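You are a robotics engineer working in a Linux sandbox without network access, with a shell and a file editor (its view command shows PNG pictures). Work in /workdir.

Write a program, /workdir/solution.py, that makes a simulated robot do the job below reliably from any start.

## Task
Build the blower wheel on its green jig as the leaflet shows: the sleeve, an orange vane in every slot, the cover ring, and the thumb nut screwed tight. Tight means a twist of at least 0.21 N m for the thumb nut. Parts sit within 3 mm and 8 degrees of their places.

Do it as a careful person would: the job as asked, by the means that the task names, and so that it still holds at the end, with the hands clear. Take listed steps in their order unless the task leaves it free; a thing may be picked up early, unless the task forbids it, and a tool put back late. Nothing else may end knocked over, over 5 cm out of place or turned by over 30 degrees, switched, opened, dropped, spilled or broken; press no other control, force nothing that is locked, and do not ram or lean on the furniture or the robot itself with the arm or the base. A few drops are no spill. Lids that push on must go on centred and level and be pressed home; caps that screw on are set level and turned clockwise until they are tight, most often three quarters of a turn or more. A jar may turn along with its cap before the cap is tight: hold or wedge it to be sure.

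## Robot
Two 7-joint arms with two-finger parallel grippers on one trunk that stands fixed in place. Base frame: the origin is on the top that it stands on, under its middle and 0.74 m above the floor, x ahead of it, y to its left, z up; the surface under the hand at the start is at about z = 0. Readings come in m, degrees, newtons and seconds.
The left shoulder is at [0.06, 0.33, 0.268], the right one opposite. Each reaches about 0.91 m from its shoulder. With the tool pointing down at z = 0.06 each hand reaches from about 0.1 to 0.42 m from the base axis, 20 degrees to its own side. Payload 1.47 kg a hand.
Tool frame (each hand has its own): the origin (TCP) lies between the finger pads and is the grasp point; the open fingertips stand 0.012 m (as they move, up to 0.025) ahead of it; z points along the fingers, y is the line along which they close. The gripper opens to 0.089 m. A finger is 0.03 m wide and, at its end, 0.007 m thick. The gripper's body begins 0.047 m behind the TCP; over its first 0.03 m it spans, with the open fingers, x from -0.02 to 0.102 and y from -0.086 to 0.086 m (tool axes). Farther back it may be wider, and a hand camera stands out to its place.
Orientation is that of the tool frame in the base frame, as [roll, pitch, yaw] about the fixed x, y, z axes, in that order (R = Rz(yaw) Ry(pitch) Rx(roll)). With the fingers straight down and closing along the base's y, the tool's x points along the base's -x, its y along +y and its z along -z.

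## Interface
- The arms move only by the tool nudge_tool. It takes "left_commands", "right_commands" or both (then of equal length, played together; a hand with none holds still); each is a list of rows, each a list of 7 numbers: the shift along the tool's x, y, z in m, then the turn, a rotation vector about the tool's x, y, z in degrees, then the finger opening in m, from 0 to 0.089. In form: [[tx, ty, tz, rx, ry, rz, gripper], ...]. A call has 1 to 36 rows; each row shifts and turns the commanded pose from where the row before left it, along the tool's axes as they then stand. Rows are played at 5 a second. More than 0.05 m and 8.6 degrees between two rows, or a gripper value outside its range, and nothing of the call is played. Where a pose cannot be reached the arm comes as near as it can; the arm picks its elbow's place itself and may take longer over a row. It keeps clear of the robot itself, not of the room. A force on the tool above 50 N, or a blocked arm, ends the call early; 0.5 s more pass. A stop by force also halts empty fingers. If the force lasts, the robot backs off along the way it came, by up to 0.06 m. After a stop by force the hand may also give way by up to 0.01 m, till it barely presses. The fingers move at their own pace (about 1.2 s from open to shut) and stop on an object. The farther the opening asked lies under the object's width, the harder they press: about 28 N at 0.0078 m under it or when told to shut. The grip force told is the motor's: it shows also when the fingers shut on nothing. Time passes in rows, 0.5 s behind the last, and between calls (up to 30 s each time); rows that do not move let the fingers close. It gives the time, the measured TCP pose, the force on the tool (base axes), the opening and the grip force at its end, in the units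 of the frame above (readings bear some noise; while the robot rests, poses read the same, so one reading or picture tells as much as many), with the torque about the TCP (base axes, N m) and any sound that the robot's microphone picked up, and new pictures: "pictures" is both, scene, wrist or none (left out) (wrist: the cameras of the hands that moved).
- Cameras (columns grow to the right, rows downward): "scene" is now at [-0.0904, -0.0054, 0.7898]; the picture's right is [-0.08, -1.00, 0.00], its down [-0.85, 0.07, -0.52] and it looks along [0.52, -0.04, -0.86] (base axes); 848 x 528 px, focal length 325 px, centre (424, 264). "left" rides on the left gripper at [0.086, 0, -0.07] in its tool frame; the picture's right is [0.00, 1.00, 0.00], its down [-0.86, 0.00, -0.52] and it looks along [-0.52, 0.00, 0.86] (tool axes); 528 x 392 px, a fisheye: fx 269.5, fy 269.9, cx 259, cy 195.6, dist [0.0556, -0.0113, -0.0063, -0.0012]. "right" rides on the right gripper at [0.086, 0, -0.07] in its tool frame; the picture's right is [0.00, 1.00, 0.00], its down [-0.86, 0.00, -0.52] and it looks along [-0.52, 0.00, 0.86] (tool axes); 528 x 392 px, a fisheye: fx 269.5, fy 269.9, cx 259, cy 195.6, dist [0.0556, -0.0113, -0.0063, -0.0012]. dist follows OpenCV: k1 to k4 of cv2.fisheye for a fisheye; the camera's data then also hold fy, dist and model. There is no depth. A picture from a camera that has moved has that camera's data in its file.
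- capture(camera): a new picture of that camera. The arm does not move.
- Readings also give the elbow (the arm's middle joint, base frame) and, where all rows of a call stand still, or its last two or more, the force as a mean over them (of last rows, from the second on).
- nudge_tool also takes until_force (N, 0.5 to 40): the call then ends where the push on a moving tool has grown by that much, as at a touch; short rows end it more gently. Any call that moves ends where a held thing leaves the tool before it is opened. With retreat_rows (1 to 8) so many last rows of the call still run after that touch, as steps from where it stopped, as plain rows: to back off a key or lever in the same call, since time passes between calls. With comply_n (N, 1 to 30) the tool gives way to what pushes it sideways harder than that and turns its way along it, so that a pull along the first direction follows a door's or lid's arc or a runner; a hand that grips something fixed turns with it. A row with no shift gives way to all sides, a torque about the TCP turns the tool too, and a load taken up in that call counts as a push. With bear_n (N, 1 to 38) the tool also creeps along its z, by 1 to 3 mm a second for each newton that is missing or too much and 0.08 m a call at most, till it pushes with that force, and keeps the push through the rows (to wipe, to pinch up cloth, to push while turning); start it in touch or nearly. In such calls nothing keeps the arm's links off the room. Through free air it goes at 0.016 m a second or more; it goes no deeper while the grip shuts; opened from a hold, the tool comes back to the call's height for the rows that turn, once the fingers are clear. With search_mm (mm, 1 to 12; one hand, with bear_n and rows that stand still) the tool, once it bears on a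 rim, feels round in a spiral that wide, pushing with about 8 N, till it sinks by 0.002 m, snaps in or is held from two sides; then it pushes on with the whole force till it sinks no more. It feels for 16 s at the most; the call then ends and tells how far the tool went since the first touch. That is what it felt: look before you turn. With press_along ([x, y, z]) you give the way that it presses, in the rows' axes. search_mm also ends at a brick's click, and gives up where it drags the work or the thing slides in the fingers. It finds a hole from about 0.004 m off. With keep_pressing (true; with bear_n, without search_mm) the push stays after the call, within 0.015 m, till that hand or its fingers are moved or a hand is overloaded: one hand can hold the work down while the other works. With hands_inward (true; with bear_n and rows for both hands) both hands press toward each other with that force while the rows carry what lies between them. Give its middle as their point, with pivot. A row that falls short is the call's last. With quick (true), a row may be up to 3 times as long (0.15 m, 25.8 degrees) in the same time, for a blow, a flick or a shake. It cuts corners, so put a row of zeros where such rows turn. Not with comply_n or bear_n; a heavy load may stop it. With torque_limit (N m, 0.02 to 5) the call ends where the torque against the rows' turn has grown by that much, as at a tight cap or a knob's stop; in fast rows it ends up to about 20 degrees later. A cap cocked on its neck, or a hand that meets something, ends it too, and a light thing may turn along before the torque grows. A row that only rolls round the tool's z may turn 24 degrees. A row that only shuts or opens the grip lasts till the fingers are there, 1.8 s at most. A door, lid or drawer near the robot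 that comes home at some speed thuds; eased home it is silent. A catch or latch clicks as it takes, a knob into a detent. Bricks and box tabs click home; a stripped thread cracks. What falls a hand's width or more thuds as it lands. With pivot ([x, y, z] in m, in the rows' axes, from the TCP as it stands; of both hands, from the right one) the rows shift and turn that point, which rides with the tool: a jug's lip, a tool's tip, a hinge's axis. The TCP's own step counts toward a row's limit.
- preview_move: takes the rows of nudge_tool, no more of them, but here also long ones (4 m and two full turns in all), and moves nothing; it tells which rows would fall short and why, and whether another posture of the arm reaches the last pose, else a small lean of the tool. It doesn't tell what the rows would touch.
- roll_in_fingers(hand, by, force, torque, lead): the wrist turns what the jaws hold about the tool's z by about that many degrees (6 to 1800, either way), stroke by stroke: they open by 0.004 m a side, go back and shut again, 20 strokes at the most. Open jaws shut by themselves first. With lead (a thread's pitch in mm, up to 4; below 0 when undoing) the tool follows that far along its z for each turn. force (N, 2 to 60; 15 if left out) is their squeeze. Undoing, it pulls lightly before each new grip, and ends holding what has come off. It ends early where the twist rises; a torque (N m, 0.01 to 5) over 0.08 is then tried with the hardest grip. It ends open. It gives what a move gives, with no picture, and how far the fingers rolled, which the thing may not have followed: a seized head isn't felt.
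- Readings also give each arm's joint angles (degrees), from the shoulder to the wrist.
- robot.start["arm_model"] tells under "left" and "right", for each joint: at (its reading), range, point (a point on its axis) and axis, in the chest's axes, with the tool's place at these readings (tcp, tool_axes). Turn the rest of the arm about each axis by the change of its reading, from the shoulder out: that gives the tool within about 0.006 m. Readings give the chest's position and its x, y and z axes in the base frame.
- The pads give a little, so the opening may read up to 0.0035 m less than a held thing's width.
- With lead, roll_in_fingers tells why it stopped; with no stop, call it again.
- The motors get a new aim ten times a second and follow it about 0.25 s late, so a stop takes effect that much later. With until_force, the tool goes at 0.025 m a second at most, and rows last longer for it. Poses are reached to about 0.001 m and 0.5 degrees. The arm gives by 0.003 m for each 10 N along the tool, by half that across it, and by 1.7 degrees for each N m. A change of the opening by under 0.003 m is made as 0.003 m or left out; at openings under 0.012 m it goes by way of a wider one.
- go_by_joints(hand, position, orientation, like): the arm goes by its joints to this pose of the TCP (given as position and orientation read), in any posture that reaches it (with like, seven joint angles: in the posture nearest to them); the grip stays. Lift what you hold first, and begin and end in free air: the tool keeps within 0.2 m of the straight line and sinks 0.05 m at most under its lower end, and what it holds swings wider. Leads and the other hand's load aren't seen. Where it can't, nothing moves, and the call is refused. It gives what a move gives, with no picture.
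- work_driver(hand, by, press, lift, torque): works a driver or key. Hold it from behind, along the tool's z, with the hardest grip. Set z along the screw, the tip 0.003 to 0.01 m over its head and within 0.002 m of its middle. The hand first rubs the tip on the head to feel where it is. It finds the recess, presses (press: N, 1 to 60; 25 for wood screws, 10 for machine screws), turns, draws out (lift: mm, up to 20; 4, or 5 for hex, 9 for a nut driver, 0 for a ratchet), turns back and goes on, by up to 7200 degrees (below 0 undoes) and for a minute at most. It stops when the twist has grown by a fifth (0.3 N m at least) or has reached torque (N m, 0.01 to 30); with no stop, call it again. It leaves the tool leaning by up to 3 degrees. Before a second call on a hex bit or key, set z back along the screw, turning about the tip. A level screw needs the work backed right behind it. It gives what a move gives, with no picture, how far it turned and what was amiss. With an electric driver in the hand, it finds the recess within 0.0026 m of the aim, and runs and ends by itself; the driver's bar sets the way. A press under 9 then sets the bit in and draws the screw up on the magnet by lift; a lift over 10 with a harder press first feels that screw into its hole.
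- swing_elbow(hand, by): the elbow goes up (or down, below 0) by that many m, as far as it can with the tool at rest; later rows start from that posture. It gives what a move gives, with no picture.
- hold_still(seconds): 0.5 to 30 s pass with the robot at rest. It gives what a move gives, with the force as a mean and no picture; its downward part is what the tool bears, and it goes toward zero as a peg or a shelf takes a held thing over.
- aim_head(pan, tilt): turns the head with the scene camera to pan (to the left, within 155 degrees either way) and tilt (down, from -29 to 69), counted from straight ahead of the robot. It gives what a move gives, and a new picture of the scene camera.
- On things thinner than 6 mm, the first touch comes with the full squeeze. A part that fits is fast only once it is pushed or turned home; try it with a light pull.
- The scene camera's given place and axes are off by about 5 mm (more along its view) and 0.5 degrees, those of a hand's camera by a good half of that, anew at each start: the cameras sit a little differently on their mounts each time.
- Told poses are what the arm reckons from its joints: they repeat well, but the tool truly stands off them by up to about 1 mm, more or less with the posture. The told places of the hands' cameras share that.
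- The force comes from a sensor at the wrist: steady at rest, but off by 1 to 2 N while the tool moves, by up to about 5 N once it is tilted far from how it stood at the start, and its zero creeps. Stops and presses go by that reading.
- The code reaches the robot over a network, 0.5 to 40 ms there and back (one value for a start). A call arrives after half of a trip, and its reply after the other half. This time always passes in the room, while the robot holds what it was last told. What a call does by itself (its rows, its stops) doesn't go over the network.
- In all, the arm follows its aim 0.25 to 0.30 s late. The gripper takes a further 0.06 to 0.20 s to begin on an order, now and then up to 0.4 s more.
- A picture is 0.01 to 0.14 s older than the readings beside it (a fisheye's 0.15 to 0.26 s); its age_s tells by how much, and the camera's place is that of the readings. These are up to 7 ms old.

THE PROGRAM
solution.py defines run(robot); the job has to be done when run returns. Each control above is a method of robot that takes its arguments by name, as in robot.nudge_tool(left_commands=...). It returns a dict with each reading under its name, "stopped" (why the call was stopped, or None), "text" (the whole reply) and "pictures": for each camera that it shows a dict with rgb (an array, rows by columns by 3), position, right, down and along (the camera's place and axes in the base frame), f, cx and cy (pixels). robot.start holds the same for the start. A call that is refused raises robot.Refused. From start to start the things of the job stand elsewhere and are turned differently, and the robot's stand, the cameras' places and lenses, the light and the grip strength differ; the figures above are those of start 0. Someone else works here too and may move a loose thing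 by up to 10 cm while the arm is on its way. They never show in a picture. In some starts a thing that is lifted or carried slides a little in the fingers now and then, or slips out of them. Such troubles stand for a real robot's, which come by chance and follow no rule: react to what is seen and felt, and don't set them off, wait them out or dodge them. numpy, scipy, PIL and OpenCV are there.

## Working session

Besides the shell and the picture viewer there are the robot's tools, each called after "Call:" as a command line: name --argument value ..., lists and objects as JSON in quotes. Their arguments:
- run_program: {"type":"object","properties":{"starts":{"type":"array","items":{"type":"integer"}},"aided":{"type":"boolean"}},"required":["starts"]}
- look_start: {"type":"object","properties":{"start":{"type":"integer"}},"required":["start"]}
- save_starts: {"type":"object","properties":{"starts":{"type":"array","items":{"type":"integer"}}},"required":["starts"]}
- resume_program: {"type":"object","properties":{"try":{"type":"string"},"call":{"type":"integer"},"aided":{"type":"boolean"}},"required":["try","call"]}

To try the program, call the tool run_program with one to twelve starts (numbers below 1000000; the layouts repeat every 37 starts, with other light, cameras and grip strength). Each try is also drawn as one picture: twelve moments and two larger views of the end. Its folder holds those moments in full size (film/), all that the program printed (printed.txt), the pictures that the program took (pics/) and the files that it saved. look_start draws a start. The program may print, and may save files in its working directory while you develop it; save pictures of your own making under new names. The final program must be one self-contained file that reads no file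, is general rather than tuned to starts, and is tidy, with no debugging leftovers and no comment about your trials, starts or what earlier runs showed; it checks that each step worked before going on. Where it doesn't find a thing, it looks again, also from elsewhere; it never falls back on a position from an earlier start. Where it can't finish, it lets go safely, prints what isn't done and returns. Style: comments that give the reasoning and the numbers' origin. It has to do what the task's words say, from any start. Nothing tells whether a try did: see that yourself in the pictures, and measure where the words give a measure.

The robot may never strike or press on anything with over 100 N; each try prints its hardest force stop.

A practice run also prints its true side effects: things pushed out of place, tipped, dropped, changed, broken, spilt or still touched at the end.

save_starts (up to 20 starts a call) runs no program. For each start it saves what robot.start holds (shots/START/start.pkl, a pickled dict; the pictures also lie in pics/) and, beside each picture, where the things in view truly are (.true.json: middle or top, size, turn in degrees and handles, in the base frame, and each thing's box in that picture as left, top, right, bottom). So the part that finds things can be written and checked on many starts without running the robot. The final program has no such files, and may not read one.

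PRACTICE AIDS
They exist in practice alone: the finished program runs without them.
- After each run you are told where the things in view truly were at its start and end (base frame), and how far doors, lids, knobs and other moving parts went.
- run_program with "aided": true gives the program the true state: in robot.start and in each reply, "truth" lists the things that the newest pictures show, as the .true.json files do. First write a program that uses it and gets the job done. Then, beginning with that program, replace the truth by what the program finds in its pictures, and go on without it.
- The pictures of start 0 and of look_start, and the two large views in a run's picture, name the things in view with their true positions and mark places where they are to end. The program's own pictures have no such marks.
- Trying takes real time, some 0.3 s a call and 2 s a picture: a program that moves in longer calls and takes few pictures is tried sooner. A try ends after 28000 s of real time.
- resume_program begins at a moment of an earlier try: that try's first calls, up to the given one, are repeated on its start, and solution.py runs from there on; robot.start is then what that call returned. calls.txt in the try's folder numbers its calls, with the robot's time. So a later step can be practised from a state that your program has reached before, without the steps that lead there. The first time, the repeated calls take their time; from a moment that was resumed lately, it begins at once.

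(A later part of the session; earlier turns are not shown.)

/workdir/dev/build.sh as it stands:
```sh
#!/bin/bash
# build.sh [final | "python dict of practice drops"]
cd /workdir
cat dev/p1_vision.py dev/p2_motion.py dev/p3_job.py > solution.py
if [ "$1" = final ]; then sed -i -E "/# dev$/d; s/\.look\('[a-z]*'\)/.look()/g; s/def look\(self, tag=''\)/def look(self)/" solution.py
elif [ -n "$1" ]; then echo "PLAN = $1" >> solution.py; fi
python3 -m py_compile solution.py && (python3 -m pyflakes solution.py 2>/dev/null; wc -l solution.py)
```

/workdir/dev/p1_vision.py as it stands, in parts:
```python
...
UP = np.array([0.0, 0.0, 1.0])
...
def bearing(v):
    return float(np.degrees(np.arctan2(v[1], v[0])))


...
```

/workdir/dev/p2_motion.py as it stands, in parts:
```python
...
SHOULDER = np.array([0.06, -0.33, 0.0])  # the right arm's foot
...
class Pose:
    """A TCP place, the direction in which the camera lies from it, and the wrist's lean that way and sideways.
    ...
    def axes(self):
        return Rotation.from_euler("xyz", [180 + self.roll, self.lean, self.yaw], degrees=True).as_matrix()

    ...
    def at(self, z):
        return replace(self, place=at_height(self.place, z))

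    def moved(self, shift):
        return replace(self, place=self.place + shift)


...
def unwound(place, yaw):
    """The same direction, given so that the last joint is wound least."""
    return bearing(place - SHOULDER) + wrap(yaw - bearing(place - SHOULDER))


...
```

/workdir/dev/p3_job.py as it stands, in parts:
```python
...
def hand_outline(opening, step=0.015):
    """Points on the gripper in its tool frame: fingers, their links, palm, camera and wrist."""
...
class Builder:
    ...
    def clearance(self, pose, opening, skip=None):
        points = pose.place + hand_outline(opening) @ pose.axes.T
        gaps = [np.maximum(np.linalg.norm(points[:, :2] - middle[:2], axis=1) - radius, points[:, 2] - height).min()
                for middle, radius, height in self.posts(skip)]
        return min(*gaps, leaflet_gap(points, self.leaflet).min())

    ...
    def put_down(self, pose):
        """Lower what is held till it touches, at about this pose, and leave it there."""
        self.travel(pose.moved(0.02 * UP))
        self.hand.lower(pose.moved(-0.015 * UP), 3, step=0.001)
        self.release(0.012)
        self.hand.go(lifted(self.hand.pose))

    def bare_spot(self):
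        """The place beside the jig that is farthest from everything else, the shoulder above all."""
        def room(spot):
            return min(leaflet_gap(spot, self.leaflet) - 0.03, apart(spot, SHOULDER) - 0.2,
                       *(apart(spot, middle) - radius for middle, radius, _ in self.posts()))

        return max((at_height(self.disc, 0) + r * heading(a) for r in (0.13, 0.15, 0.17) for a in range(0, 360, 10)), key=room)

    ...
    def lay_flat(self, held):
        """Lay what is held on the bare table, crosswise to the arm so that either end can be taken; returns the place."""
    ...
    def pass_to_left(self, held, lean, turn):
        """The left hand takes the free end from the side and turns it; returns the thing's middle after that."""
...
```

```bash
cd /workdir; sed -n 1,420p dev/p3_job.py
```

```text
# ------------------------------------------------------------------ keeping clear

# A finger's thickness at several places along the tool's z; the last ones are its links.
FINGER = np.array([(0.007, TIP), (0.010, 0.005), (0.018, -0.020), (0.034, -0.036), (0.042, -0.050)])


def hand_outline(opening, step=0.015):
    """Points on the gripper in its tool frame: fingers, their links, palm, camera and wrist."""
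    across = np.arange(-0.015, 0.0151, step)
    profile = np.r_[[(0.0, TIP)], FINGER]
    profile = [p for a, b in zip(profile, profile[1:]) for p in np.linspace(a, b, int(np.linalg.norm(b - a) / step) + 2)]
    points = [(x, side * (opening / 2 + y), z) for x in across for side in (-1, 1) for y, z in profile]
    points += [(x, y, z) for x in np.arange(0.102, -0.02, -step) for y in across * 5 / 3 for z in (-0.047, -0.09)]
    points += [(*(0.055 * heading(a)[:2]), z) for a in range(0, 360, 30) for z in (-0.08, -0.14, -0.20, -0.27)]
    return np.array(points)


def lifted(pose):
    """The pose raised to travel height; less beside the shoulder, where the wrist would meet the upper arm."""
    return pose.at(max(pose.place[2], np.interp(apart(pose.place, SHOULDER), (0.11, 0.15), (0.115, TRAVEL))))


def leaflet_gap(points, leaflet):
    foot, direction = leaflet
    back, left = (points - foot) @ heading(direction), (points - foot) @ heading(direction + 90)
    front = (points[..., 2] * LEAFLET_RUN - back * LEAFLET_HEIGHT) / np.hypot(LEAFLET_RUN, LEAFLET_HEIGHT)
    # The next kit's leaflet goes on where this one ends on the left.
    return np.max([front, -left - LEAFLET_WIDTH / 2, points[..., 2] - LEAFLET_HEIGHT], axis=0)


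class Relief:
    """A height map round one place, fine enough to fit fingertips in between things."""
    STEP, REACH = 0.001, 0.18

    def __init__(self, place, posts, boxes, views):
        grid = level_grid(square(place, self.REACH), 0.0, self.STEP)
        self.corner = grid[0, 0, :2]
        # The jig's lugs are known only by their colour.
        height = 0.006 * np.median([view.sample(view.green, grid + 0.006 * UP) for view in views], axis=0).round()
        for middle, radius, top in posts:
            height = np.maximum(height, top * (np.linalg.norm(grid[..., :2] - middle[:2], axis=-1) < radius))
        for box in boxes:
            inside = (abs((grid - box.middle) @ box.axes[:, :2]) < box.half[:2]).all(-1)
            height = np.maximum(height, (box.middle[2] + box.half[2]) * inside)
        self.maps = {spare: cv2.dilate(np.float32(height), cv2.getStructuringElement(cv2.MORPH_ELLIPSE, (2 * spare + 1,) * 2))
                     for spare in (0, 1, 2, 4)}

    def sunk(self, points, spare=0):
        """How deep the lowest of the points lies in things that are made wider by so many mm."""
        cells = np.clip(np.rint((points[..., :2] - self.corner) / self.STEP).astype(int), 0, min(self.maps[0].shape) - 1)
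        return (self.maps[spare][cells[..., 0], cells[..., 1]] - points[..., 2]).max(-1)


def pad_contact(faces, pose):
    """Area in square mm of the smaller of the two patches where the pads would meet these faces."""
    x, _, z = np.moveaxis((faces - pose.place) @ pose.axes, -1, 0)
    return ((abs(x) < 0.015) & (z < TIP)).sum(1).min() / 4


def tip_lag(opening):
    """The fingers swing on links, so their tips stand back as they open (measured by touch)."""
    return np.interp(opening, (0.03, 0.036, 0.045, 0.06), (0.0, 0.0006, 0.0018, 0.004))


@dataclass(frozen=True)
class Turnover:
    """How a fallen thing is taken so that the left hand can get hold of its free end and turn it."""
    leans: tuple  # of the right hand, toward the free end
    edge: float  # how far the right fingers' edge stands from the thing's middle, toward the free end
    turn: float


# Fingertips that stand flat on the table tend to ride over a 2 mm edge; their corners hold it.
VANE_TURNOVER = Turnover((-15, -24), -0.008, 90.0)


@dataclass(frozen=True)
class Pinch:
    """One way to take a fallen thing."""
    box: Box
    axis: int  # the box's axis along which the fingers close
    lean: float
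    pose: Pose
    inward: np.ndarray  # the direction in which the fingers go in
    opening: float
    ready: bool  # whether the left hand can take it over as it is


def plan_pinches(boxes, turnover, relief, failed):
    """Ways to take a thing that is one of these boxes, best first; failed lists the kinds that did not hold."""
    options = []
    backs = np.arange(0.0, 0.02, 0.0005)
    for box, axis, side, lean in product(boxes, range(3), (1, -1), {*turnover.leans, -15, 15, 28, 42}):
        y = side * box.axes[:, axis]
        if abs(y[2]) > 0.65:
            continue
        x = np.cross(UP, y) / np.hypot(y[0], y[1])
        y = y if abs(y[2]) > 0.06 else np.cross(x, UP)  # less of a slope is the picture's error
        inward = np.cross(x, y)
        axes = Rotation.from_rotvec(-np.radians(lean) * y).as_matrix() @ np.column_stack([x, y, inward])
        corner = np.array([0.015 if lean > 0 else -0.015, 0, TIP])  # the fingers' lowest
        base = posed(box.middle + 0.008 * inward - axes @ corner, axes, bearing(box.middle - SHOULDER))
        faces = np.array([box.face(axis, 1), box.face(axis, -1)])
        for spare, play in ((4, 0.012), (2, 0.008), (1, 0.005)):
            opening = 2 * box.half[axis] + play
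            points = np.r_[hand_outline(opening, 0.003), hand_outline(2 * box.half[axis], 0.005)] @ axes.T
            for step in range(-11, 9):
                pose = base.moved((0.003 * step - turnover.edge) * x)
                clear = relief.sunk(pose.place + points - backs[:, None, None] * inward, spare) < 0.0003
                pose = pose.moved(-backs[clear.argmax()] * inward)
                contact = pad_contact(faces, pose) if clear.any() and pose.in_reach else 0
                if contact > 3:
                    ready = abs(box.axes[2, 1]) > 0.995 and axis == 0 and lean in turnover.leans and step == 0
                    cost = (abs(lean) / 60 + abs(y[2]) + abs(pose.winding) / 600 + 20 * abs(0.003 * step - turnover.edge)
                            - min(contact / 20, 1) - spare / 4 - 3 * ready + 2 * failed.count((axis, lean)))
                    options.append((cost, Pinch(box, axis, lean, pose, inward, opening, ready)))
    return [pinch for _, pinch in sorted(options, key=lambda option: option[0])]


# ------------------------------------------------------------------ the job

LEFT_REST = Pose(np.array([0.25, 0.45, 0.34]), 0.0)  # off the bench, on the left arm's own side
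LEFT_ENTRY = Pose(np.array([0.30, 0.20, 0.30]), 0.0)


class Builder:
    def __init__(self, robot):
        self.robot = robot
        self.hand, self.left = Hand(robot, "right"), Hand(robot, "left")
        self.mount = np.zeros(6)
        self.disc = self.leaflet = self.rack = None
        self.turn = 0.0
        self.loose = {}  # part: middle of its top, where it was last seen
        self.racked = []  # middles of the feet of the vanes in the rack
        self.filled = []  # numbers of the slots that hold a vane
        self.mounted = []
        self.wheel_top = POCKET_TOP  # height of the wheel's rim so far
        self.taken_at = None  # the grasp at which the held thing stood
        self.lost_at = None  # where the hand was when it last lost something
        self.failed_pinches = []

    # ---- looking and getting about

    def look(self, tag=''):
        reply = self.robot.capture(camera="right")
        save(reply, self, tag)  # dev
        return View(reply["pictures"]["right"], self.mount)

    def fixtures(self, skip=None):
        """The round things on the bench, as upright cylinders: (middle, radius, height)."""
        posts = [(SHOULDER, 0.063, 0.015), (SHOULDER, 0.05, 0.4), (np.zeros(3), 0.045, 0.8),
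                 (self.disc, 0.086, 0.012), (self.disc, DISC_RADIUS, DISC_TOP), (self.disc, SLEEVE.radius, SPINDLE_TOP)]
        for part, place in self.loose.items():
            if part is not skip:
                posts += [(place, part.radius, part.height)] + [(place, RING_OUTER, RING_PLATE)] * (part is RING)
        return posts

    def posts(self, skip=None):
        """All that stands on the bench, the rack and the wheel roughly taken as cylinders too."""
        return (self.fixtures(skip) + [(self.disc, 0.085, DISC_TOP), (self.disc, DISC_RADIUS, self.wheel_top), (self.disc, 0.015, 0.1)]
                + [(foot, VANE_WIDTH / 2, RACK_FLOOR + VANE_HEIGHT) for foot in self.racked]
                + [(foot, 0.024, RACK_TOP) for foot in rack_feet(self.rack)])

    def vanes(self):
        return ([standing(foot, self.rack[2]) for foot in self.racked]
                + [standing(*slot_pose(self.disc, self.turn, k)) for k in self.filled])

    def relief(self, place, views):
        boxes = [standing(at_height(self.rack, 0), self.rack[2], (*RACK_PLATE, RACK_FLOOR))]
        boxes += [standing(foot, self.rack[2], (*POCKET, RACK_TOP - RACK_FLOOR)) for foot in rack_feet(self.rack)]
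        boxes += [standing(*slot_pose(self.disc, self.turn, k), (*POCKET, POCKET_TOP - DISC_TOP)) for k in range(SLOTS)]
        cover = [(self.disc, RING_OUTER, RING.seat + RING_PLATE)] * (RING in self.mounted)
        return Relief(place, self.fixtures() + cover, boxes + self.vanes(), views)

    def clearance(self, pose, opening, skip=None):
        points = pose.place + hand_outline(opening) @ pose.axes.T
        gaps = [np.maximum(np.linalg.norm(points[:, :2] - middle[:2], axis=1) - radius, points[:, 2] - height).min()
                for middle, radius, height in self.posts(skip)]
        return min(*gaps, leaflet_gap(points, self.leaflet).min())

    def roomy(self, pose):
        """The nearest upright pose where the hand can turn all round, clear of leaflet and shoulder."""
        place = at_height(pose.place, max(pose.place[2], TRAVEL))
        if self.leaflet:
            foot, direction = self.leaflet
            sweep = 0.12 - (place[2] + 0.047) * LEAFLET_RUN / LEAFLET_HEIGHT
            if place[2] < 0.23:
                place = place - heading(direction) * max((place - foot) @ heading(direction) + sweep + 0.02, 0)
        reach = apart(place, SHOULDER)
        place = at_height(SHOULDER + (place - SHOULDER) * max(0.22 / reach, 1), place[2])
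        return Pose(place, pose.yaw)

    def way(self, start, goal, stride=1):
        """Poses that lead up, over and down to the goal."""
        up, over = lifted(start), lifted(goal)
        stops = [up, over]
        if apart(start.place, goal.place) > 0.06 or abs(start.yaw - goal.yaw) > 20:
            stops = [up, self.roomy(up), self.roomy(over), over]
        return [up] + [pose for a, b in zip(stops, stops[1:]) for pose in arc(a, b, stride)] + [goal]

    def travel(self, goal, opening=None, rest=0):
        if opening is not None and self.hand.place[2] < 0.11:
            self.hand.go(lifted(self.hand.pose))  # the fingers spread only once they are clear
        self.hand.go(*self.way(self.hand.pose, goal), opening=opening, rest=rest)

    def can_visit(self, *goals):
        stops = [self.hand.pose, *goals]
        return self.hand.reaches([pose for a, b in zip(stops, stops[1:]) for pose in self.way(a, b, stride=4)])

    def move_left(self, *goals, opening=None):
        stops = [self.left.pose, *goals]
        self.left.go(*(pose for a, b in zip(stops, stops[1:]) for pose in arc(a, b, shoulder=self.left.shoulder)), opening=opening)

    # ---- finding out where things are

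    def survey(self):
        """Three overlapping views of the bench, from above the leaflet's top edge."""
        views = []
        for y in sorted((-0.40, -0.19, 0.03), reverse=bool(self.hand.place[1] > -0.19)):
            self.travel(Pose(np.array([0.35, y, 0.25]), 0.0), WIDE, rest=3)
            views.append(self.look('survey'))
        return views

    def look_round(self, place):
        """Three close views of this place from different sides."""
        views = []
        for side in sorted((-115, 0, 115), reverse=bool(self.hand.pose.winding < 0)):
            pose = self.roomy(Pose(at_height(place, 0), 0.0))
            self.travel(replace(pose, yaw=bearing(pose.place - SHOULDER) + side), WIDE, rest=3)
            views.append(self.look('round'))
        return views

    def set_up(self):
        # The left hand starts over the bench: up above the leaflet, then off to its own side.
        self.left.go(self.left.pose.moved([-0.03, 0, 0]).at(0.34))
        self.move_left(Pose(np.array([0.34, 0.1, 0.34]), -90.0), LEFT_REST)
        scene = View(self.robot.capture(camera="scene")["pictures"]["scene"])
        start = self.hand.pose.at(0.32)
        self.hand.go(start, *arc(start, Pose(np.array([0.35, -0.40, 0.30]), 0.0)))
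        views = self.survey()
        jigs = [jig for jig in map(spot_jig, views + [scene]) if jig is not None]
        if not jigs:
            raise Trouble("the green jig is not to be seen")
        jig = np.median(jigs, axis=0)
        self.leaflet = fit_leaflet([scene] + views, jig)

        # Views from all round tell the camera's shift; the far ones tell how it is turned.
        near = []
        for yaw in (-70, 10, 90, 170):
            self.travel(Pose(at_height(jig, 0.14) - 0.025 * heading(yaw), yaw), rest=3)
            near.append(self.look('disc'))
        jig = np.median([jig] + [place for place in map(spot_jig, near) if place is not None], axis=0)
        self.disc, self.turn, self.mount, share = fit_disc(near + views, jig, 0.0, self.mount, calibrate=True)
        log('disc', mm(self.disc), self.turn, mm(self.mount[:3]), np.degrees(self.mount[3:]), share)  # dev
        for view in views + near:
            view.set_mount(self.mount)
        self.find_rack(views + near)
        for part in (RING, NUT, SLEEVE):
            self.find_part(part, views + near)

    def find_rack(self, views):
        self.rack = fit_rack(views, lambda p: (leaflet_gap(p, self.leaflet) > 0.01) & (np.linalg.norm(p - self.disc, axis=-1) > 0.09))
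        self.count_rack(views)
        log('rack', mm(self.rack[:2]), self.rack[2], len(self.racked))  # dev

    def count_rack(self, views):
        self.racked = [foot for foot in rack_feet(self.rack) if any(vane_shows(view, foot, self.rack[2]) > 0.8 for view in views)]

    def find_part(self, part, views):
        """Note the place that most views agree on, less those where something else is known to be."""
        others = [(place, 0.058 if other is RING else 0.02) for other, place in self.loose.items() if part is SLEEVE]
        others += [(self.disc, 0.09), (SHOULDER, 0.068)] + [(foot, 0.02) for foot in rack_feet(self.rack)]
        found = []
        for view in views:
            for score, place in spot_part(view, part):
                if all(apart(place, middle) > radius for middle, radius in others) and leaflet_gap(at_height(place, 0), self.leaflet) > 0.005:
                    place, bore, outline = measure_top(view, part, place)
                    found.append((score + bore * outline, place))
        votes = [(sum(s for s, other in found if apart(place, other) < 0.008), score, place) for score, place in found]
        log(part.name, [(round(v, 2), round(s, 2), *mm(p)[:2].round()) for v, s, p in votes])  # dev
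        if votes and max(vote[0] for vote in votes) > 0.6:
            self.loose[part] = max(votes, key=lambda vote: vote[:2])[2]

    def locate(self, part):
        """Where the part was last seen; failing that, look about here and then over the whole bench."""
        if part not in self.loose:
            self.travel(self.roomy(self.hand.pose), WIDE, rest=3)
            self.find_part(part, [self.look('about')])
        for _ in range(2):
            if part not in self.loose:
                self.find_part(part, self.survey())
        if part not in self.loose:
            raise Trouble(f"the {part.name} is not to be found")
        return self.loose[part]

    def sight(self, view, part, near, within):
        """The middle of the part's top if it is still near there; otherwise its place is forgotten."""
        top, bore, outline = measure_top(view, part, near, within)
        log('   sight', part.name, mm(near), mm(top - near), round(bore, 2), round(outline, 2))  # dev
        if bore > 0.4 and bore + outline > 0.75:
            self.loose[part] = top
            return top
        del self.loose[part]
        return None

    # ---- sleeve, ring and nut

    def plan_pick(self, part, least=0.002):
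        """A pose for taking the part, upright if it can be, and a finger opening that leaves the least room; or None."""
        top, options = self.locate(part), []
        for lean, yaw, play in product((0, 8, 14, 20, 26, 32), range(0, 360, 15), (0.02, 0.012)):
            pose = Pose(top, unwound(top, yaw), lean)
            # A leaning fingertip's lower corner must not come nearer to the table.
            pose = pose.moved(-(part.hold - 0.015 * np.sin(np.radians(lean))) * UP - TIP * pose.axes[:, 2])
            room = self.clearance(pose, 2 * part.radius + play, part)
            if pose.in_reach and room > least:
                cost = lean / 10 + abs(pose.winding) / 300 - 100 * min(room, 0.02) - 60 * play
                options.append((cost, pose, 2 * part.radius + play))
        for _, pose, opening in sorted(options, key=lambda option: option[0])[:80]:
            if self.can_visit(pose, self.roomy(pose)):
                return pose, opening
        return None

    def pick(self, part):
        """Take the part from the table; returns the middle of its top in the tool frame and a spoke's angle to the hand."""
        hand = self.hand
        for _ in range(6):
            plan = self.plan_pick(part)
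            if plan is None:
                raise Trouble(f"the {part.name} lies out of reach")
            top, (grasp, opening) = self.loose[part], plan
            self.travel(grasp.moved(0.06 * UP), opening, rest=3)
            view = self.look('hover')
            seen = self.sight(view, part, top, 0.012)
            if seen is None:
                continue
            spoke = spoke_angle(view, at_height(seen, RING_PLATE)) if part is RING else 0.0
            grasp = grasp.moved(seen - top)
            hand.go(grasp.moved(0.05 * UP))
            if hand.lower(grasp, step=0.004) > 0.001:
                continue
            hand.follow([], rest=3)
            if self.sight(self.look('down'), part, seen, 0.004) is None:
                continue
            hand.grip(0.0)
            if abs(hand.opening - 2 * part.radius) > 0.004:
                hand.grip(opening)
                continue
            del self.loose[part]
            self.taken_at = grasp
            held = (seen - hand.felt_place) @ hand.felt_axes
            hand.go(grasp.moved(0.01 * UP), step=0.004)
            DROP['armed'] = DROP['plan'].get(part.name, 0) > 0; DROP['plan'][part.name] = DROP['plan'].get(part.name, 0) - 1  # dev
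            return held, spoke - grasp.yaw
        raise Trouble(f"the {part.name} could not be gripped")

    def sink(self, seat, force, slack, search):
        """Lower what is held to its seat, feeling round for the hole if it is caught; returns the way left."""
        hand = self.hand
        left = hand.lower(seat.moved(-0.005 * UP), force, step=0.001) - 0.005
        log('   left', mm(left))  # dev
        if left > slack:
            hand.follow([], rest=2, bear_n=6, search_mm=search, press_along=[float(v) for v in -UP @ hand.axes])
            left = hand.felt_place[2] - seat.place[2]
            log('   searched', mm((hand.felt_place - seat.place) @ seat.axes))  # dev
        return left

    def release(self, play):
        self.hand.grip(self.hand.opening + play)
        self.taken_at = None

    def put_down(self, pose):
        """Lower what is held till it touches, at about this pose, and leave it there."""
        self.travel(pose.moved(0.02 * UP))
        self.hand.lower(pose.moved(-0.015 * UP), 3, step=0.001)
        self.release(0.012)
        self.hand.go(lifted(self.hand.pose))

    def bare_spot(self):
        """The place beside the jig that is farthest from everything else, the shoulder above all."""
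        def room(spot):
            return min(leaflet_gap(spot, self.leaflet) - 0.03, apart(spot, SHOULDER) - 0.2,
                       *(apart(spot, middle) - radius for middle, radius, _ in self.posts()))

        return max((at_height(self.disc, 0) + r * heading(a) for r in (0.13, 0.15, 0.17) for a in range(0, 360, 10)), key=room)

    def stand_aside(self, part, held):
        """Stand the held part on the bare table; held is the middle of its top in the tool frame."""
        top = at_height(self.bare_spot(), part.height)
        poses = [Pose(top, unwound(top, yaw), self.hand.pose.lean) for yaw in range(0, 360, 15)]
        poses = [pose.moved(-pose.axes @ held) for pose in poses if abs(pose.winding) < 140]
        self.put_down(max(poses, key=lambda pose: min(self.clearance(pose, 0.045), 0.03) - 1e-5 * abs(pose.winding)))
        self.loose[part] = top

    def free_nut(self):
        """A nut between the shoulder and the jig can be hemmed in once the vanes stand: move it first."""
        self.wheel_top = RING.seat + RING_PLATE
        hemmed_in = self.plan_pick(NUT, least=0.006) is None
        self.wheel_top = POCKET_TOP
        if hemmed_in:
            log('NOTE nut hemmed in')  # dev
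            self.stand_aside(NUT, self.pick(NUT)[0])

    def mount_part(self, part):
        """Put the part on the spindle."""
        hand = self.hand
        held, spoke = self.pick(part)
        outward = bearing(self.disc - SHOULDER)
        # The leaflet shows one of the ring's spokes pointing ahead.
        yaw = outward + (wrap(-spoke - outward, 120) if part is RING else 0)
        pose = Pose(self.disc, yaw, hand.pose.lean)
        pose = Pose(at_height(self.disc, SPINDLE_TOP + part.height) - pose.axes @ (held * [1, 0, 1]), yaw, pose.lean)
        seat = pose.moved((part.seat - SPINDLE_TOP) * UP)
        for _ in range(3):
            self.travel(pose.moved(0.004 * UP), rest=3)
            view = self.look('over')
            expected = hand.felt_place + hand.felt_axes @ held
            top, *fit = measure_top(view, part, expected)
```

```bash
cd /workdir; sed -n 421,900p dev/p3_job.py
```

```text
            log('   shift', part.name, mm((top - expected) @ hand.felt_axes), fit, hand.opening)  # dev
            # The nut stops on its thread, some 7.5 mm short of its seat.
            slack = 0.010 if part is NUT else 0.003
            left = self.sink(seat, 4, slack, 3)
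            if left < slack + 0.002:
                self.release(0.012)
                self.mounted.append(part)
                return
        raise Trouble(f"the {part.name} does not go down the spindle")

    def feel_top(self):
        """Height of what is topmost on the spindle, felt with the shut fingertips."""
        pose = Pose(at_height(self.disc, SPINDLE_TOP + TIP), bearing(self.disc - SHOULDER))
        self.hand.go(self.hand.pose.at(0.145))
        self.hand.go(*arc(self.hand.pose, pose.at(0.145)), opening=0.0, rest=4)
        top = SPINDLE_TOP - 0.004 + self.hand.lower(pose.moved(-0.004 * UP), 3, step=0.001)
        self.hand.go(pose.at(0.145))
        log('NOTE top', mm(top))  # dev
        return top

    def tighten(self):
        hand = self.hand
        tight = False
        for _ in range(8):
            top = self.feel_top()
            if tight:
                return
            grasp = hand.pose.at(top - 0.009 + TIP)
            hand.grip(2 * NUT.radius + 0.016)
            hand.lower(grasp)
            reply = self.robot.roll_in_fingers(hand="right", by=1800, force=25, torque=0.32, lead=1.25)
            hand.settle(reply)
            hand.asked = hand.opening
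            log('NOTE rolled', reply['stopped'], reply.get('fingers rolled'))  # dev
            tight = "torque asked for" in (reply["stopped"] or "")
        raise Trouble("the thumb nut does not come tight")

    # ---- things that have fallen

    def reach_round(self, boxes, views, turnover):
        """Lower the open fingers round a fallen thing; returns the pinch that fitted in, or None."""
        hand = self.hand
        relief = self.relief(boxes[0].middle, views)
        # The picture tells its height less well than what it rests on does.
        rise = np.clip(relief.sunk(np.r_[boxes[0].face(1, 1), boxes[0].face(1, -1)]), -0.001, 0.001)
        boxes = [replace(box, middle=box.middle + rise * UP) for box in boxes]
        barred = []
        for pinch in plan_pinches(boxes, turnover, relief, self.failed_pinches)[:200]:
            pose, inward = pinch.pose, pinch.inward
            hover = pose.moved(-0.02 * inward)
            if (any(np.allclose(pose.axes, other.axes, atol=0.1) and apart(pose.place, other.place) < 0.005 for other in barred)
                    or leaflet_gap(pose.place + hand_outline(pinch.opening) @ pose.axes.T, self.leaflet).min() < 0.005
                    or not self.can_visit(hover, pose, self.roomy(hover))):
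                continue
            self.travel(hover, pinch.opening, rest=2)
            # Going 1.5 mm too far makes up for the picture's error, where nothing stops the fingers.
            hand.follow([pose.moved((0.0015 + tip_lag(pinch.opening)) * inward)], step=0.001, until_force=3)
            short = (pose.place - hand.felt_place) @ inward + tip_lag(pinch.opening)
            log('NOTE pinch', 'ready' * bool(pinch.ready), 'ax', pinch.axis, 'lean %.0f roll %.0f' % (pose.lean, pose.roll), 'op', mm(pinch.opening), 'short', mm(short), 'rise', mm(rise))  # dev
            faces = np.array([pinch.box.face(pinch.axis, side) for side in (1, -1)])
            if pad_contact(faces, pose.moved((0.001 - short) * inward)) > 2:
                return pinch
            hand.go(hover)
            barred.append(pose)
            if len(barred) > 4:
                break
        log('NOTE no pinch')  # dev
        return None

    def lift_pinched(self, pinch):
        """Shut the fingers and lift; returns the thing's box in the tool frame."""
        hand, box = self.hand, pinch.box
        hand.grip(0.0)
        if abs(hand.opening - 2 * box.half[pinch.axis]) > 0.003:
            raise Dropped("the fingers did not get hold of it")
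        self.taken_at = hand.pose
        held = Box((box.middle - hand.felt_place) @ hand.felt_axes * [1, 0, 1], hand.felt_axes.T @ box.axes, box.half)
        hand.go(hand.pose.moved(0.015 * UP), step=0.004)
        return held

    def lay_flat(self, held):
        """Lay what is held on the bare table, crosswise to the arm so that either end can be taken; returns the place."""
        spot, pose = self.bare_spot(), self.hand.pose
        yaw = pose.yaw + bearing(spot - SHOULDER) + 90 - bearing(pose.axes @ held.axes[:, 2])
        poses = [replace(pose, place=spot, yaw=unwound(spot, yaw + turn)) for turn in (0, 180, 45, 135, 225, 315)]
        low = abs(pose.axes @ held.axes)[2] @ held.half
        poses = [p.moved(low * UP - p.axes @ held.middle) for p in poses]
        poses = [p.at(max(p.place[2], -(hand_outline(self.hand.opening) @ p.axes[2]).min())) for p in poses]
        self.put_down(max(poses, key=lambda p: min(self.clearance(p, self.hand.opening + 0.012), 0.01) + p.in_reach))
        return spot

    def pass_to_left(self, held, lean, turn):
        """The left hand takes the free end from the side and turns it; returns the thing's middle after that."""
        hand, left = self.hand, self.left
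        # Both arms reach this place over the bench, with the free end pointing ahead.
        self.travel(Pose(np.array([min(0.305, self.leaflet[0][0] - 0.1), -0.06, 0.235]), 180.0, lean), rest=2)
        middle = hand.felt_place + hand.felt_axes @ held.middle
        # The two hands' fingers pass each other at 4 mm, and the left tips go 10 mm past the middle.
        edge = (hand.felt_place + hand.felt_axes @ [-0.015, 0, 0.003])[0]
        vise = Pose(np.array([edge + 0.004 + 0.015, middle[1] + TIP - 0.010, middle[2]]), 0.0, 0.0, -90.0)
        self.move_left(LEFT_ENTRY, vise.moved([0, 0.05, 0]), opening=2 * held.half[1] + 0.014)
        if left.follow([vise], step=0.004, until_force=4):
            raise Trouble("the left hand cannot get round the fallen thing")
        left.grip(0.0)
        log('NOTE vise', left.opening, left.force)  # dev
        if left.opening < held.half[1]:
            raise Dropped("the left fingers shut on nothing")
        carried = (middle - left.felt_place) @ left.felt_axes * [1, 0, 1]
        self.release(0.016)
        hand.go(hand.pose.moved(0.06 * UP))
        self.move_left(replace(vise, lean=turn))
        left.follow([], rest=2)
        return left.felt_place + left.felt_axes @ carried

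    def withdraw_left(self):
        """The left hand lets go and goes back to its side."""
        left = self.left
        if apart(left.place, LEFT_REST.place) > 0.02:
            left.grip(min(left.opening + 0.014, WIDE))
            left.go(left.pose.moved(0.06 * left.axes[:, 2] * -1))
            self.move_left(replace(left.pose, lean=0.0), LEFT_ENTRY, LEFT_REST)

    def turn_up(self, spots, measure, turnover):
        """Find a fallen thing at one of these spots and have the left hand turn it; returns its middle there, or None.

        Where it lies askew or hemmed in, it is first taken anyhow and laid on the bare table.
        """
        for _ in range(12):
            if not spots:
                break
            views = self.look_round(spots[0])
            boxes = measure(views, spots.pop(0))
            if not boxes:
                continue
            pinch = self.reach_round(boxes, views, turnover)
            if pinch is None:
                break
            try:
                held = self.lift_pinched(pinch)
            except Dropped:
                log('NOTE pinch failed', self.hand.opening)  # dev
                self.failed_pinches.append((pinch.axis, pinch.lean))
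                self.hand.grip(pinch.opening)
                self.taken_at, spots = None, [pinch.box.middle]
                continue
            if pinch.ready:
                return self.pass_to_left(held, pinch.lean, turnover.turn)
            spots = [self.lay_flat(held)]
        return None

    def raise_vane(self):
        """Get a fallen vane upright in the left hand; returns the middle of its foot there, or None."""
        def measure(views, near):
            box = fit_stray_vane(views, self.vanes(), near)
            log('TRUE', TRUE(self))  # dev
            return [box] if box else []

        views = self.survey()
        spots = spot_stray_vane(views, self.vanes(), lambda p: leaflet_gap(p, self.leaflet) > 0.005)
        spots.sort(key=lambda spot: apart(spot, self.rack if self.lost_at is None else self.lost_at))
        log('NOTE spots', [mm(s[:2]).round().tolist() for s in spots])  # dev
        middle = self.turn_up(spots, measure, VANE_TURNOVER)
        return None if middle is None else middle - VANE_HEIGHT / 2 * UP

    # ---- vanes

    def plan_vane(self, k, feet, yaws):
        """Which of the vanes to take for slot k, with the poses for taking it and for setting it."""
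        middle, direction = slot_pose(self.disc, self.turn, k)
        options = []
        for (index, foot), lean, a, b in product(enumerate(feet), (0, 8, 14, 20, 26), yaws, (direction, direction + 180)):
            poses = [Pose(p, unwound(p, yaw), lean) for p, yaw in ((foot, a), (middle, b))]
            poses = [p.moved((VANE_HEIGHT - VANE_HOLD) * UP - TIP * p.axes[:, 2]) for p in poses]
            if all(p.in_reach for p in poses):
                cost = lean / 10 + sum(abs(p.winding) for p in poses) / 200 + 8 * apart(foot, SHOULDER)
                options.append((cost, index, *poses))
        for _, index, grasp, seat in sorted(options, key=lambda option: option[0])[:40]:
            if self.can_visit(grasp, seat):
                return index, grasp, seat
        raise Trouble("no vane can be brought to its slot")

    def take_vane(self, k):
        """Take a vane for slot k; returns the middle of its foot in the tool frame and the pose for setting it."""
        hand = self.hand
        # A fallen vane comes first, as it may be in the way; one that is hemmed in waits till the rack is empty.
        missing = len(self.racked) + len(self.filled) < SLOTS
        foot = self.raise_vane() if missing and (self.lost_at is not None or not self.racked) else None
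        if foot is not None:
            _, grasp, seat = self.plan_vane(k, [foot], [-90.0])
        elif self.racked:
            index, grasp, seat = self.plan_vane(k, self.racked, [self.rack[2], self.rack[2] + 180])
            foot = self.racked.pop(index)
        else:
            raise Trouble("a fallen vane cannot be found or reached")
        self.travel(grasp.moved(0.025 * UP), 0.024)
        hand.lower(grasp, step=0.004)
        hand.grip(0.0)
        if hand.opening < VANE_THICK / 2:
            raise Dropped("the fingers shut on nothing")
        self.taken_at = grasp
        held = (foot - hand.felt_place) @ hand.felt_axes * [1, 0, 1]
        if foot[2] < 0.1: DROP['armed'] = DROP['plan'].get('vane', 0) > 0 and not missing and DROP['rng'].random() < 0.8; DROP['plan']['vane'] = DROP['plan'].get('vane', 0) - DROP['armed']  # dev
        self.withdraw_left()
        hand.go(grasp.moved(0.012 * UP), step=0.004)
        return held, seat

    def set_vane(self, k):
        hand = self.hand
        held, seat = self.take_vane(k)
        corner = held + VANE_WIDTH / 2 * heading(seat.yaw) @ seat.axes
        slid = 0.0
        for search in (1, 2, 3, 3):
            # From this height the slot's near half shows in front of the vane.
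            self.travel(seat.moved((0.028 + slid) * UP), rest=3)
            view = self.look('vover')
            shift = vane_corner(view, hand.felt_place + hand.felt_axes @ corner, hand.felt_axes)
            if shift is None:
                raise Dropped("the vane is not in the fingers")
            # The corner's height is seen only to within 2.5 mm, so less than that is not a slide.
            slid = shift[1] if shift[1] > 0.0025 else 0.0
            centre, turn, _, share = fit_disc([view], self.disc, self.turn, self.mount, [k])
            middle, direction = slot_pose(centre, turn, k)
            aim = Pose(middle, seat.yaw + wrap(direction - seat.yaw, 180), seat.lean)
            aim = aim.moved(slid * UP - aim.axes @ (held + [0, shift[0], 0]))
            log('   corner', shift, mm(held), 'slot', mm((aim.place - seat.place) @ aim.axes), 'turn', round(turn, 2), mm(centre - self.disc), round(share, 2), len(slot_marks(view, centre, turn, [k])))  # dev
            hand.go(aim.moved((0.014 if slid else 0.010) * UP), step=0.005)
            log('   VANE', k, 'lean', seat.lean)  # dev
            left = self.sink(aim, 10, 0.002, search)
            hand.follow([], rest=2)
            sunk = vane_corner(self.look('vseat'), hand.felt_place + hand.felt_axes @ corner, hand.felt_axes)
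            log('   sunk', sunk, mm((hand.felt_place - aim.place) @ aim.axes))  # dev
            # In the slot its foot is hidden; beside the pocket it would go just as deep, but show.
            if left < 0.004 and sunk is not None and sunk[1] - shift[1] < -0.003:
                self.release(0.0105)
                self.filled.append(k)
                self.wheel_top = RING.seat + RING_PLATE
                self.lost_at = None
                hand.go(hand.pose.moved(0.03 * UP), step=0.01)
                return
            hand.go(hand.pose.moved(0.012 * UP), step=0.004)
        raise Trouble("a vane does not go into its slot")

    def take_stock(self):
        self.taken_at, self.lost_at = None, self.hand.place
        self.withdraw_left()
        self.count_rack(self.look_round(self.rack))
        log('NOTE racked', len(self.racked), 'filled', len(self.filled))  # dev

    def repeat(self, step, *args):
        for _ in range(5):
            try:
                return step(*args)
            except Dropped as trouble:
                log('NOTE', trouble)  # dev
                self.take_stock()
        raise Trouble("dropped again and again")


def TRUE(b):  # dev
    return [(mm(t['centre']).tolist(), t['yaw'], t['tilt']) for t in (LAST[0] or []) if 'vane' in t['name'] and t['tilt'] > 4]  # dev
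def run(robot):
    robot = Counted(robot)  # dev
    DROP['rng'] = np.random.default_rng(int(robot.start['pictures']['scene']['rgb'].sum())); DROP['plan'] = dict(PLAN)  # dev
    builder = Builder(robot)
    try:
        builder.set_up()
        builder.repeat(builder.mount_part, SLEEVE)
        builder.repeat(builder.free_nut)
        for k in range(SLOTS):
            builder.repeat(builder.set_vane, (k - 3) % SLOTS)
        builder.look_round(builder.disc)
        builder.repeat(builder.mount_part, RING)
        builder.repeat(builder.mount_part, NUT)
        builder.tighten()
    except Trouble as trouble:
        print(trouble); log('TROUBLE', trouble)
        if builder.taken_at: builder.put_down(builder.taken_at)
        builder.survey()
    except Exception:  # dev
        import traceback; log('CRASH', traceback.format_exc()[-400:].replace('\n', '|')); return  # dev
    builder.hand.follow([builder.hand.pose.at(0.2)])
    builder.look('end')
PLAN = {}  # dev
```

```bash
cd /workdir; cat dev/mk.py; echo ------; cat /tmp/loop.py; echo ------; cat dev/notes.sh; echo -----; cat dev/crop.py; echo ----; cat dev/rep.py; ls runs | tail -30
```

```text
# mk.py run call test.py : solution.py that goes on from that look with the test's body
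import sys,pickle,subprocess,numpy as np
run,n,test=sys.argv[1:4]; subprocess.run(['/workdir/dev/build.sh']+sys.argv[4:5],stdout=subprocess.DEVNULL)
d=pickle.load(open(f'/workdir/runs/{run}/m{int(n):03d}.pkl','rb'))
st={k:d[k] for k in 'disc turn mount rack leaflet racked filled loose'.split()}
open('/workdir/solution.py','a').write(f'''
def run(robot):
    robot = Counted(robot); CALLS[0] = {n}
    b = Builder(robot); st = pickle.loads({pickle.dumps(st)!r})
    b.__dict__.update(st); b.loose = {{p: st['loose'][p.name] for p in (SLEEVE, RING, NUT) if p.name in st['loose']}}
    if b.filled: b.wheel_top = 0.07
    DROP['plan'] = dict(PLAN); DROP['rng'] = np.random.default_rng(1)
    try: test(b)
    except Exception:
        import traceback; log('CRASH', traceback.format_exc()[-300:].replace('\\n', '|'))
'''+open(test).read())
------
SEED=1; N=12
def test(b):
    rng=np.random.default_rng(SEED); hand=b.hand; b.lost_at=hand.place
    for i in range(N):
        for _ in range(4):
            try:
                held,seat=b.take_vane(8); break
            except Dropped as t:
                log('NOTE',t); b.take_stock()
        hand.follow([],rest=2); b.look('held')
        t=[np.array(t['centre']) for t in LAST[0] if 'vane' in t['name'] and t['centre'][2]>0.1]
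        log('NOTE OK',i,mm((t[0]-hand.felt_place)@hand.felt_axes-held+[0,0,0.021]).round(1) if t else None,'t',hand.reply['time_s'])
        foot=rack_feet(b.rack)[rng.integers(12)]
        p=Pose(at_height(foot,0.075),0.); b.travel(p); DROP['rng']=rng; DROP['armed']=True
        try: b.travel(Pose(at_height(b.disc,0.11)+0.058*heading(rng.uniform(-100,100)),rng.uniform(-60,150)).moved(0.0*UP))
        except Dropped: pass
        b.lost_at=hand.place; b.taken_at=None
------
#!/bin/bash
for f in $(ls -d /workdir/runs/$1_start* | sort -t t -k3 -n); do echo "== ${f##*_}"; grep -E "^(NOTE|TRUE|TROUBLE|CRASH)" $f/log.txt | sed -E 's/NOTE //; s/ +/ /g; s/\[ /[/g; s/ \]/]/g' | grep -v -E "^(dev$|racked|$2#)" | cut -c1-${3:-170} | tail -${4:-60}; done
-----
import sys; sys.path.insert(0,'/workdir/dev')
from dl import *
# crop.py run[,run] tags x0,x1,y0,y1 cols scale [first last]
runs,tags,box,cols,scale=sys.argv[1:6]; x0,x1,y0,y1=map(int,box.split(','))
lo,hi=(int(sys.argv[6]),int(sys.argv[7])) if len(sys.argv)>6 else (0,9999)
ims=[]
for run in runs.split(','):
  for d in recs(run,None if tags=='all' else tags):
    if lo<=d['n']<=hi:
        im=cv2.resize(d['pic']['rgb'][y0:y1,x0:x1,::-1],None,fx=float(scale),fy=float(scale),interpolation=cv2.INTER_CUBIC if float(scale)>=1 else cv2.INTER_AREA)
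        cv2.putText(im,f"{run.split('start')[1]}:{d['n']} {d['tag']}",(3,13),0,0.45,(0,255,255),1); ims.append(im)
mont(ims,'/tmp/m.png',int(cols)); print(len(ims))
----
import sys,glob,re
# short report of the logs of one run
n=lambda s:[float(x) for x in re.findall(r'-?\d+\.?\d*(?:e-?\d+)?',s)]
for f in sorted(glob.glob(f'/workdir/runs/{sys.argv[1]}_start*/log.txt'),key=lambda f:int(f.split('start')[1].split('/')[0])):
    L=open(f).read().split('\n'); out=[]; pv=0; vane=False
    for l in L:
        t=l.split()
        if not t: continue
        if t[0]=='corner':
            y,z=n(l)[:2]
            if abs(y)>0.001 or abs(z)>0.0029: out.append(f'c({y*1000:.1f},{z*1000:.1f})')
        elif t[0]=='VANE': vane=True
        elif t[0]=='searched':
            z=n(l)[2]; out[-1]+='s' if abs(z)<1 else f's{-z:.0f}'
        elif t[0]=='sunk':
            d=None if t[1]=='None' else (n(l)[1]-z if 0 else n(l)[1])
            if d is None or d>-0.004: out.append(f'<sunk {d}>')
        elif t[0]=='shift':
            g=n(l); vane=False
            if max(map(abs,g[:2]))>1.2 or g[3]<0.6: out.append(f'[h{g[0]:.1f},{g[1]:.1f} fit{g[3]:.1f}]')
        elif t[0]=='left': out.append(('v' if abs(float(t[1]))<1 else f'v{float(t[1]):.0f}') if vane else f'L{float(t[1]):.1f}')
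        elif t[0]=='rolled':
            if t[1]!='None': out.append('R'+('!' if 'torque asked' in l else l[10:60])+l.split('left')[-1].split()[0])
        elif t[0]=='preview:': pv+=1
        elif t[0] in('TROUBLE','NOTE'): out.append('<'+l.strip().replace('NOTE ','')[:70]+'>')
        elif t[0]=='sight' and (n(l)[-2]<=0.4 or sum(n(l)[-2:])<=0.75): out.append('<lost '+t[1]+'>')
    print(f.split('/')[-2].split('start')[1]+':',' '.join(out),f'pv{pv}' if pv else '')
016_start11
016_start7
016_start8
016_start9
017_start1
017_start11
017_start14
017_start15
017_start16
017_start17
017_start18
017_start19
017_start20
017_start21
017_start8
017_start9
018_start9
019_start9
020_start9
021_start9
022_start9
023_start22
023_start23
023_start24
023_start25
024_start24
025_start24
026_start24
027_start24
028_start24
```

```bash
cd /workdir; python3 dev/mk.py 023_start24 257 /tmp/loop.py; tail -3 solution.py
```

```text
        try: b.travel(Pose(at_height(b.disc,0.11)+0.058*heading(rng.uniform(-100,100)),rng.uniform(-60,150)).moved(0.0*UP))
        except Dropped: pass
        b.lost_at=hand.place; b.taken_at=None
```

Call:
resume_program --try "023_start24" --call 257 --aided true

```text
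start 24: the program ran to its end; ended at 1169 s after 225 calls; force stops 0; side effects: none; picture: runs/029_start24/film.png
truly, at the start (base frame, m): orange vane middle [0.234, -0.363, 0.027], turned 0.0 degrees; orange vane middle [0.234, -0.401, 0.027], turned 0.0 degrees; orange vane middle [0.234, -0.439, 0.027], turned 0.0 degrees; orange vane middle [0.234, -0.477, 0.027], turned 0.0 degrees; orange vane middle [0.29, -0.363, 0.027], turned 0.0 degrees; orange vane middle [0.29, -0.401, 0.027], turned 0.0 degrees; orange vane middle [0.29, -0.439, 0.027], turned 0.0 degrees; orange vane middle [0.29, -0.477, 0.027], turned 0.0 degrees; orange vane middle [0.346, -0.363, 0.027], turned 0.0 degrees; orange vane middle [0.346, -0.401, 0.027], turned 0.0 degrees; orange vane middle [0.346, -0.439, 0.027], turned 0.0 degrees; orange vane middle [0.346, -0.477, 0.027], turned 0.0 degrees; spacer sleeve middle [0.388, -0.367, 0.021], turned -52.0 degrees; cover ring middle [0.347, -0.009, 0.009], turned -141.0 degrees; thumb nut middle [0.445, -0.387, 0.007], turned 106.0 degrees; leaflet middle [0.577, -0.141, 0.133], turned -92.0 degrees
truly, at the end (base frame, m): orange vane middle [0.304, -0.175, 0.046], turned 95.0 degrees; orange vane middle [0.19, -0.078, 0.013], turned -116.0 degrees; orange vane middle [0.274, -0.283, 0.046], turned -55.0 degrees; orange vane middle [0.333, -0.225, 0.046], turned 35.0 degrees; orange vane middle [0.303, -0.275, 0.046], turned -25.0 degrees; orange vane middle [0.325, -0.254, 0.046], turned 5.0 degrees; orange vane middle [0.325, -0.196, 0.046], turned 65.0 degrees; orange vane middle [0.246, -0.175, 0.046], turned -25.0 degrees; orange vane middle [0.275, -0.167, 0.046], turned 125.0 degrees; orange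 vane middle [0.224, -0.196, 0.046], turned 4.0 degrees; orange vane middle [0.217, -0.225, 0.046], turned 35.0 degrees; orange vane middle [0.224, -0.254, 0.046], turned 65.0 degrees; spacer sleeve middle [0.275, -0.225, 0.046], turned -26.0 degrees; cover ring middle [0.347, -0.009, 0.009], turned -141.0 degrees; thumb nut middle [0.445, -0.388, 0.007], turned 105.0 degrees; wheel disc middle [0.275, -0.225, 0.053], turned -90.0 degrees
```

```bash
cd /workdir; dev/notes.sh 029 "vise" 170 100
```

```text
== start24
spots [[202.0, -83.0], [235.0, -350.0]]
fit [189.95 -76.93 1.37] len [0.88 -0.47 0.01] n [-0.02 -0.02 1.] 1.0 0.96 [190, 156, 184]
TRUE [([190.0, -77.0, 1.0], 62.0, 90)]
pinch ready ax 0 lean -15 roll 0 op 38.0 short 0.22 rise 0.15
vise 0.002 [0.3 0.4 0.8]
OK 0 [-0. -0.2 -0.8] t 624.9
dev drop 4 [345.3 -289.3 165.4]
spots [[442.0, -359.0], [235.0, -350.0]]
fit [448.96 -361.08 16.02] len [-0.99 0.14 -0.01] n [-0.14 -0.99 -0.02] 0.98 0.95 [145, 50, 158]
TRUE [([449.0, -361.0, 13.0], -15.0, 90)]
pinch ax 1 lean -24 roll 0 op 14.0 short -0.56 rise -1.0
fit [188.86 -78.11 15.65] len [0.89 -0.46 0.02] n [0.46 0.89 -0.] 0.98 0.88 [134, 108, 125]
TRUE [([189.0, -78.0, 13.0], 66.0, 90)]
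pinch ax 2 lean -15 roll 0 op 54.0 short -3.06 rise -1.0
fit [188.85 -78.63 16.33] len [-0.89 0.45 -0.02] n [0.45 0.89 -0.01] 0.98 0.9 [122, 126, 123]
TRUE [([189.0, -79.0, 13.0], 117.0, 90)]
pinch ax 2 lean -15 roll 0 op 54.0 short -2.75 rise -1.0
fit [190.18 -78.22 15.72] len [0.89 -0.46 0.] n [0.46 0.89 -0.] 0.99 0.94 [138, 121, 139]
TRUE [([190.0, -78.0, 13.0], 62.0, 90)]
pinch ax 2 lean -15 roll 0 op 54.0 short -2.43 rise -1.0
fit [189.94 -77.31 14.12] len [-0.89 0.46 -0.02] n [-0.46 -0.89 0.01] 0.97 0.93 [125, 85, 138]
TRUE [([190.0, -78.0, 13.0], -117.0, 90)]
pinch ax 2 lean -15 roll 0 op 54.0 short -2.64 rise -0.99
fit [189.47 -77.73 15.45] len [-0.89 0.46 -0.] n [0.46 0.89 -0.] 0.99 0.92 [130, 122, 132]
TRUE [([189.0, -78.0, 13.0], -117.0, 90)]
pinch ax 2 lean -15 roll 0 op 54.0 short -2.56 rise -1.0
fit [190.02 -77.92 15.45] len [-0.89 0.46 -0.01] n [0.46 0.89 -0.] 0.98 0.89 [129, 94, 141]
TRUE [([190.0, -78.0, 13.0], 66.0, 90)]
pinch ax 2 lean -15 roll 0 op 54.0 short -2.26 rise -1.0
fit [190.32 -77.91 14.7] len [0.89 -0.46 0.01] n [-0.46 -0.89 0.01] 0.99 0.92 [139, 78, 131]
TRUE [([190.0, -78.0, 13.0], -117.0, 90)]
pinch ax 2 lean -15 roll 0 op 54.0 short -3.01 rise -1.0
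fit [189.74 -78.7 15.84] len [-0.89 0.46 -0.04] n [0.46 0.89 -0.01] 0.98 0.92 [142, 104, 128]
TRUE [([190.0, -79.0, 13.0], -116.0, 90)]
pinch ax 2 lean -15 roll 0 op 54.0 short -2.75 rise -1.0
fit [189.76 -78.25 15.06] len [-0.89 0.46 -0.04] n [0.46 0.89 -0.01] 0.99 0.92 [134, 87, 143]
TRUE [([190.0, -79.0, 13.0], 63.0, 90)]
pinch ax 2 lean -15 roll 0 op 54.0 short -0.77 rise -1.0
fit [190.42 -76.84 14.2] len [-0.89 0.46 -0.02] n [-0.46 -0.89 0.02] 0.99 0.93 [138, 77, 130]
TRUE [([190.0, -77.0, 13.0], -100.0, 90)]
pinch ax 2 lean -15 roll 0 op 54.0 short -2.71 rise -1.0
fit [190.24 -78.81 14.43] len [0.89 -0.46 0.05] n [0.46 0.89 -0.02] 0.96 0.95 [127, 79, 138]
TRUE [([190.0, -79.0, 13.0], -108.0, 90)]
pinch ax 2 lean -15 roll 0 op 54.0 short -3.1 rise -0.75
CRASH test(b)| ~~~~^^^| File "solution.py", line 1457, in test| held,seat=b.take_vane(8); break| ~~~~~~~~~~~^^^| File "solution.py", line 1351, in take_vane| raise Troubl
```

```bash
cd /workdir; python3 - <<'E'
import re
s=open('dev/p3_job.py').read()
old=s[s.index('    def lay_flat(self, held):'):s.index('    def pass_to_left(')]
new='''    def lay_flat(self, held):
        """Lay what is held on the bare table, crosswise to the arm so that either end can be taken; returns the place."""
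        spot, pose = self.bare_spot(), self.hand.pose
        # Its broad side is turned as far down as the wrist allows; from there it topples onto that side.
        pose = max((Pose(spot, pose.yaw, lean, roll) for lean in range(-24, 25, 6) for roll in range(-24, 25, 6)),
                   key=lambda p: abs(p.axes[2] @ held.axes[:, 1]) - 1e-4 * (abs(p.lean) + abs(p.roll)))
        yaw = pose.yaw + bearing(spot - SHOULDER) + 90 - bearing(pose.axes @ held.axes[:, 2])
        poses = [replace(pose, yaw=unwound(spot, yaw + turn)) for turn in (0, 180, 45, 135, 225, 315)]
        low = abs(pose.axes @ held.axes)[2] @ held.half
        poses = [p.moved(low * UP - p.axes @ held.middle) for p in poses]
        poses = [p.at(max(p.place[2], -(hand_outline(self.hand.opening) @ p.axes[2]).min())) for p in poses]
        self.put_down(max(poses, key=lambda p: min(self.clearance(p, self.hand.opening + 0.012), 0.01) + p.in_reach))
        return spot

'''
s=s.replace(old,new)
open('dev/p3_job.py','w').write(s)
E
python3 dev/mk.py 023_start24 257 /tmp/loop.py
```

```text
(no output)
```

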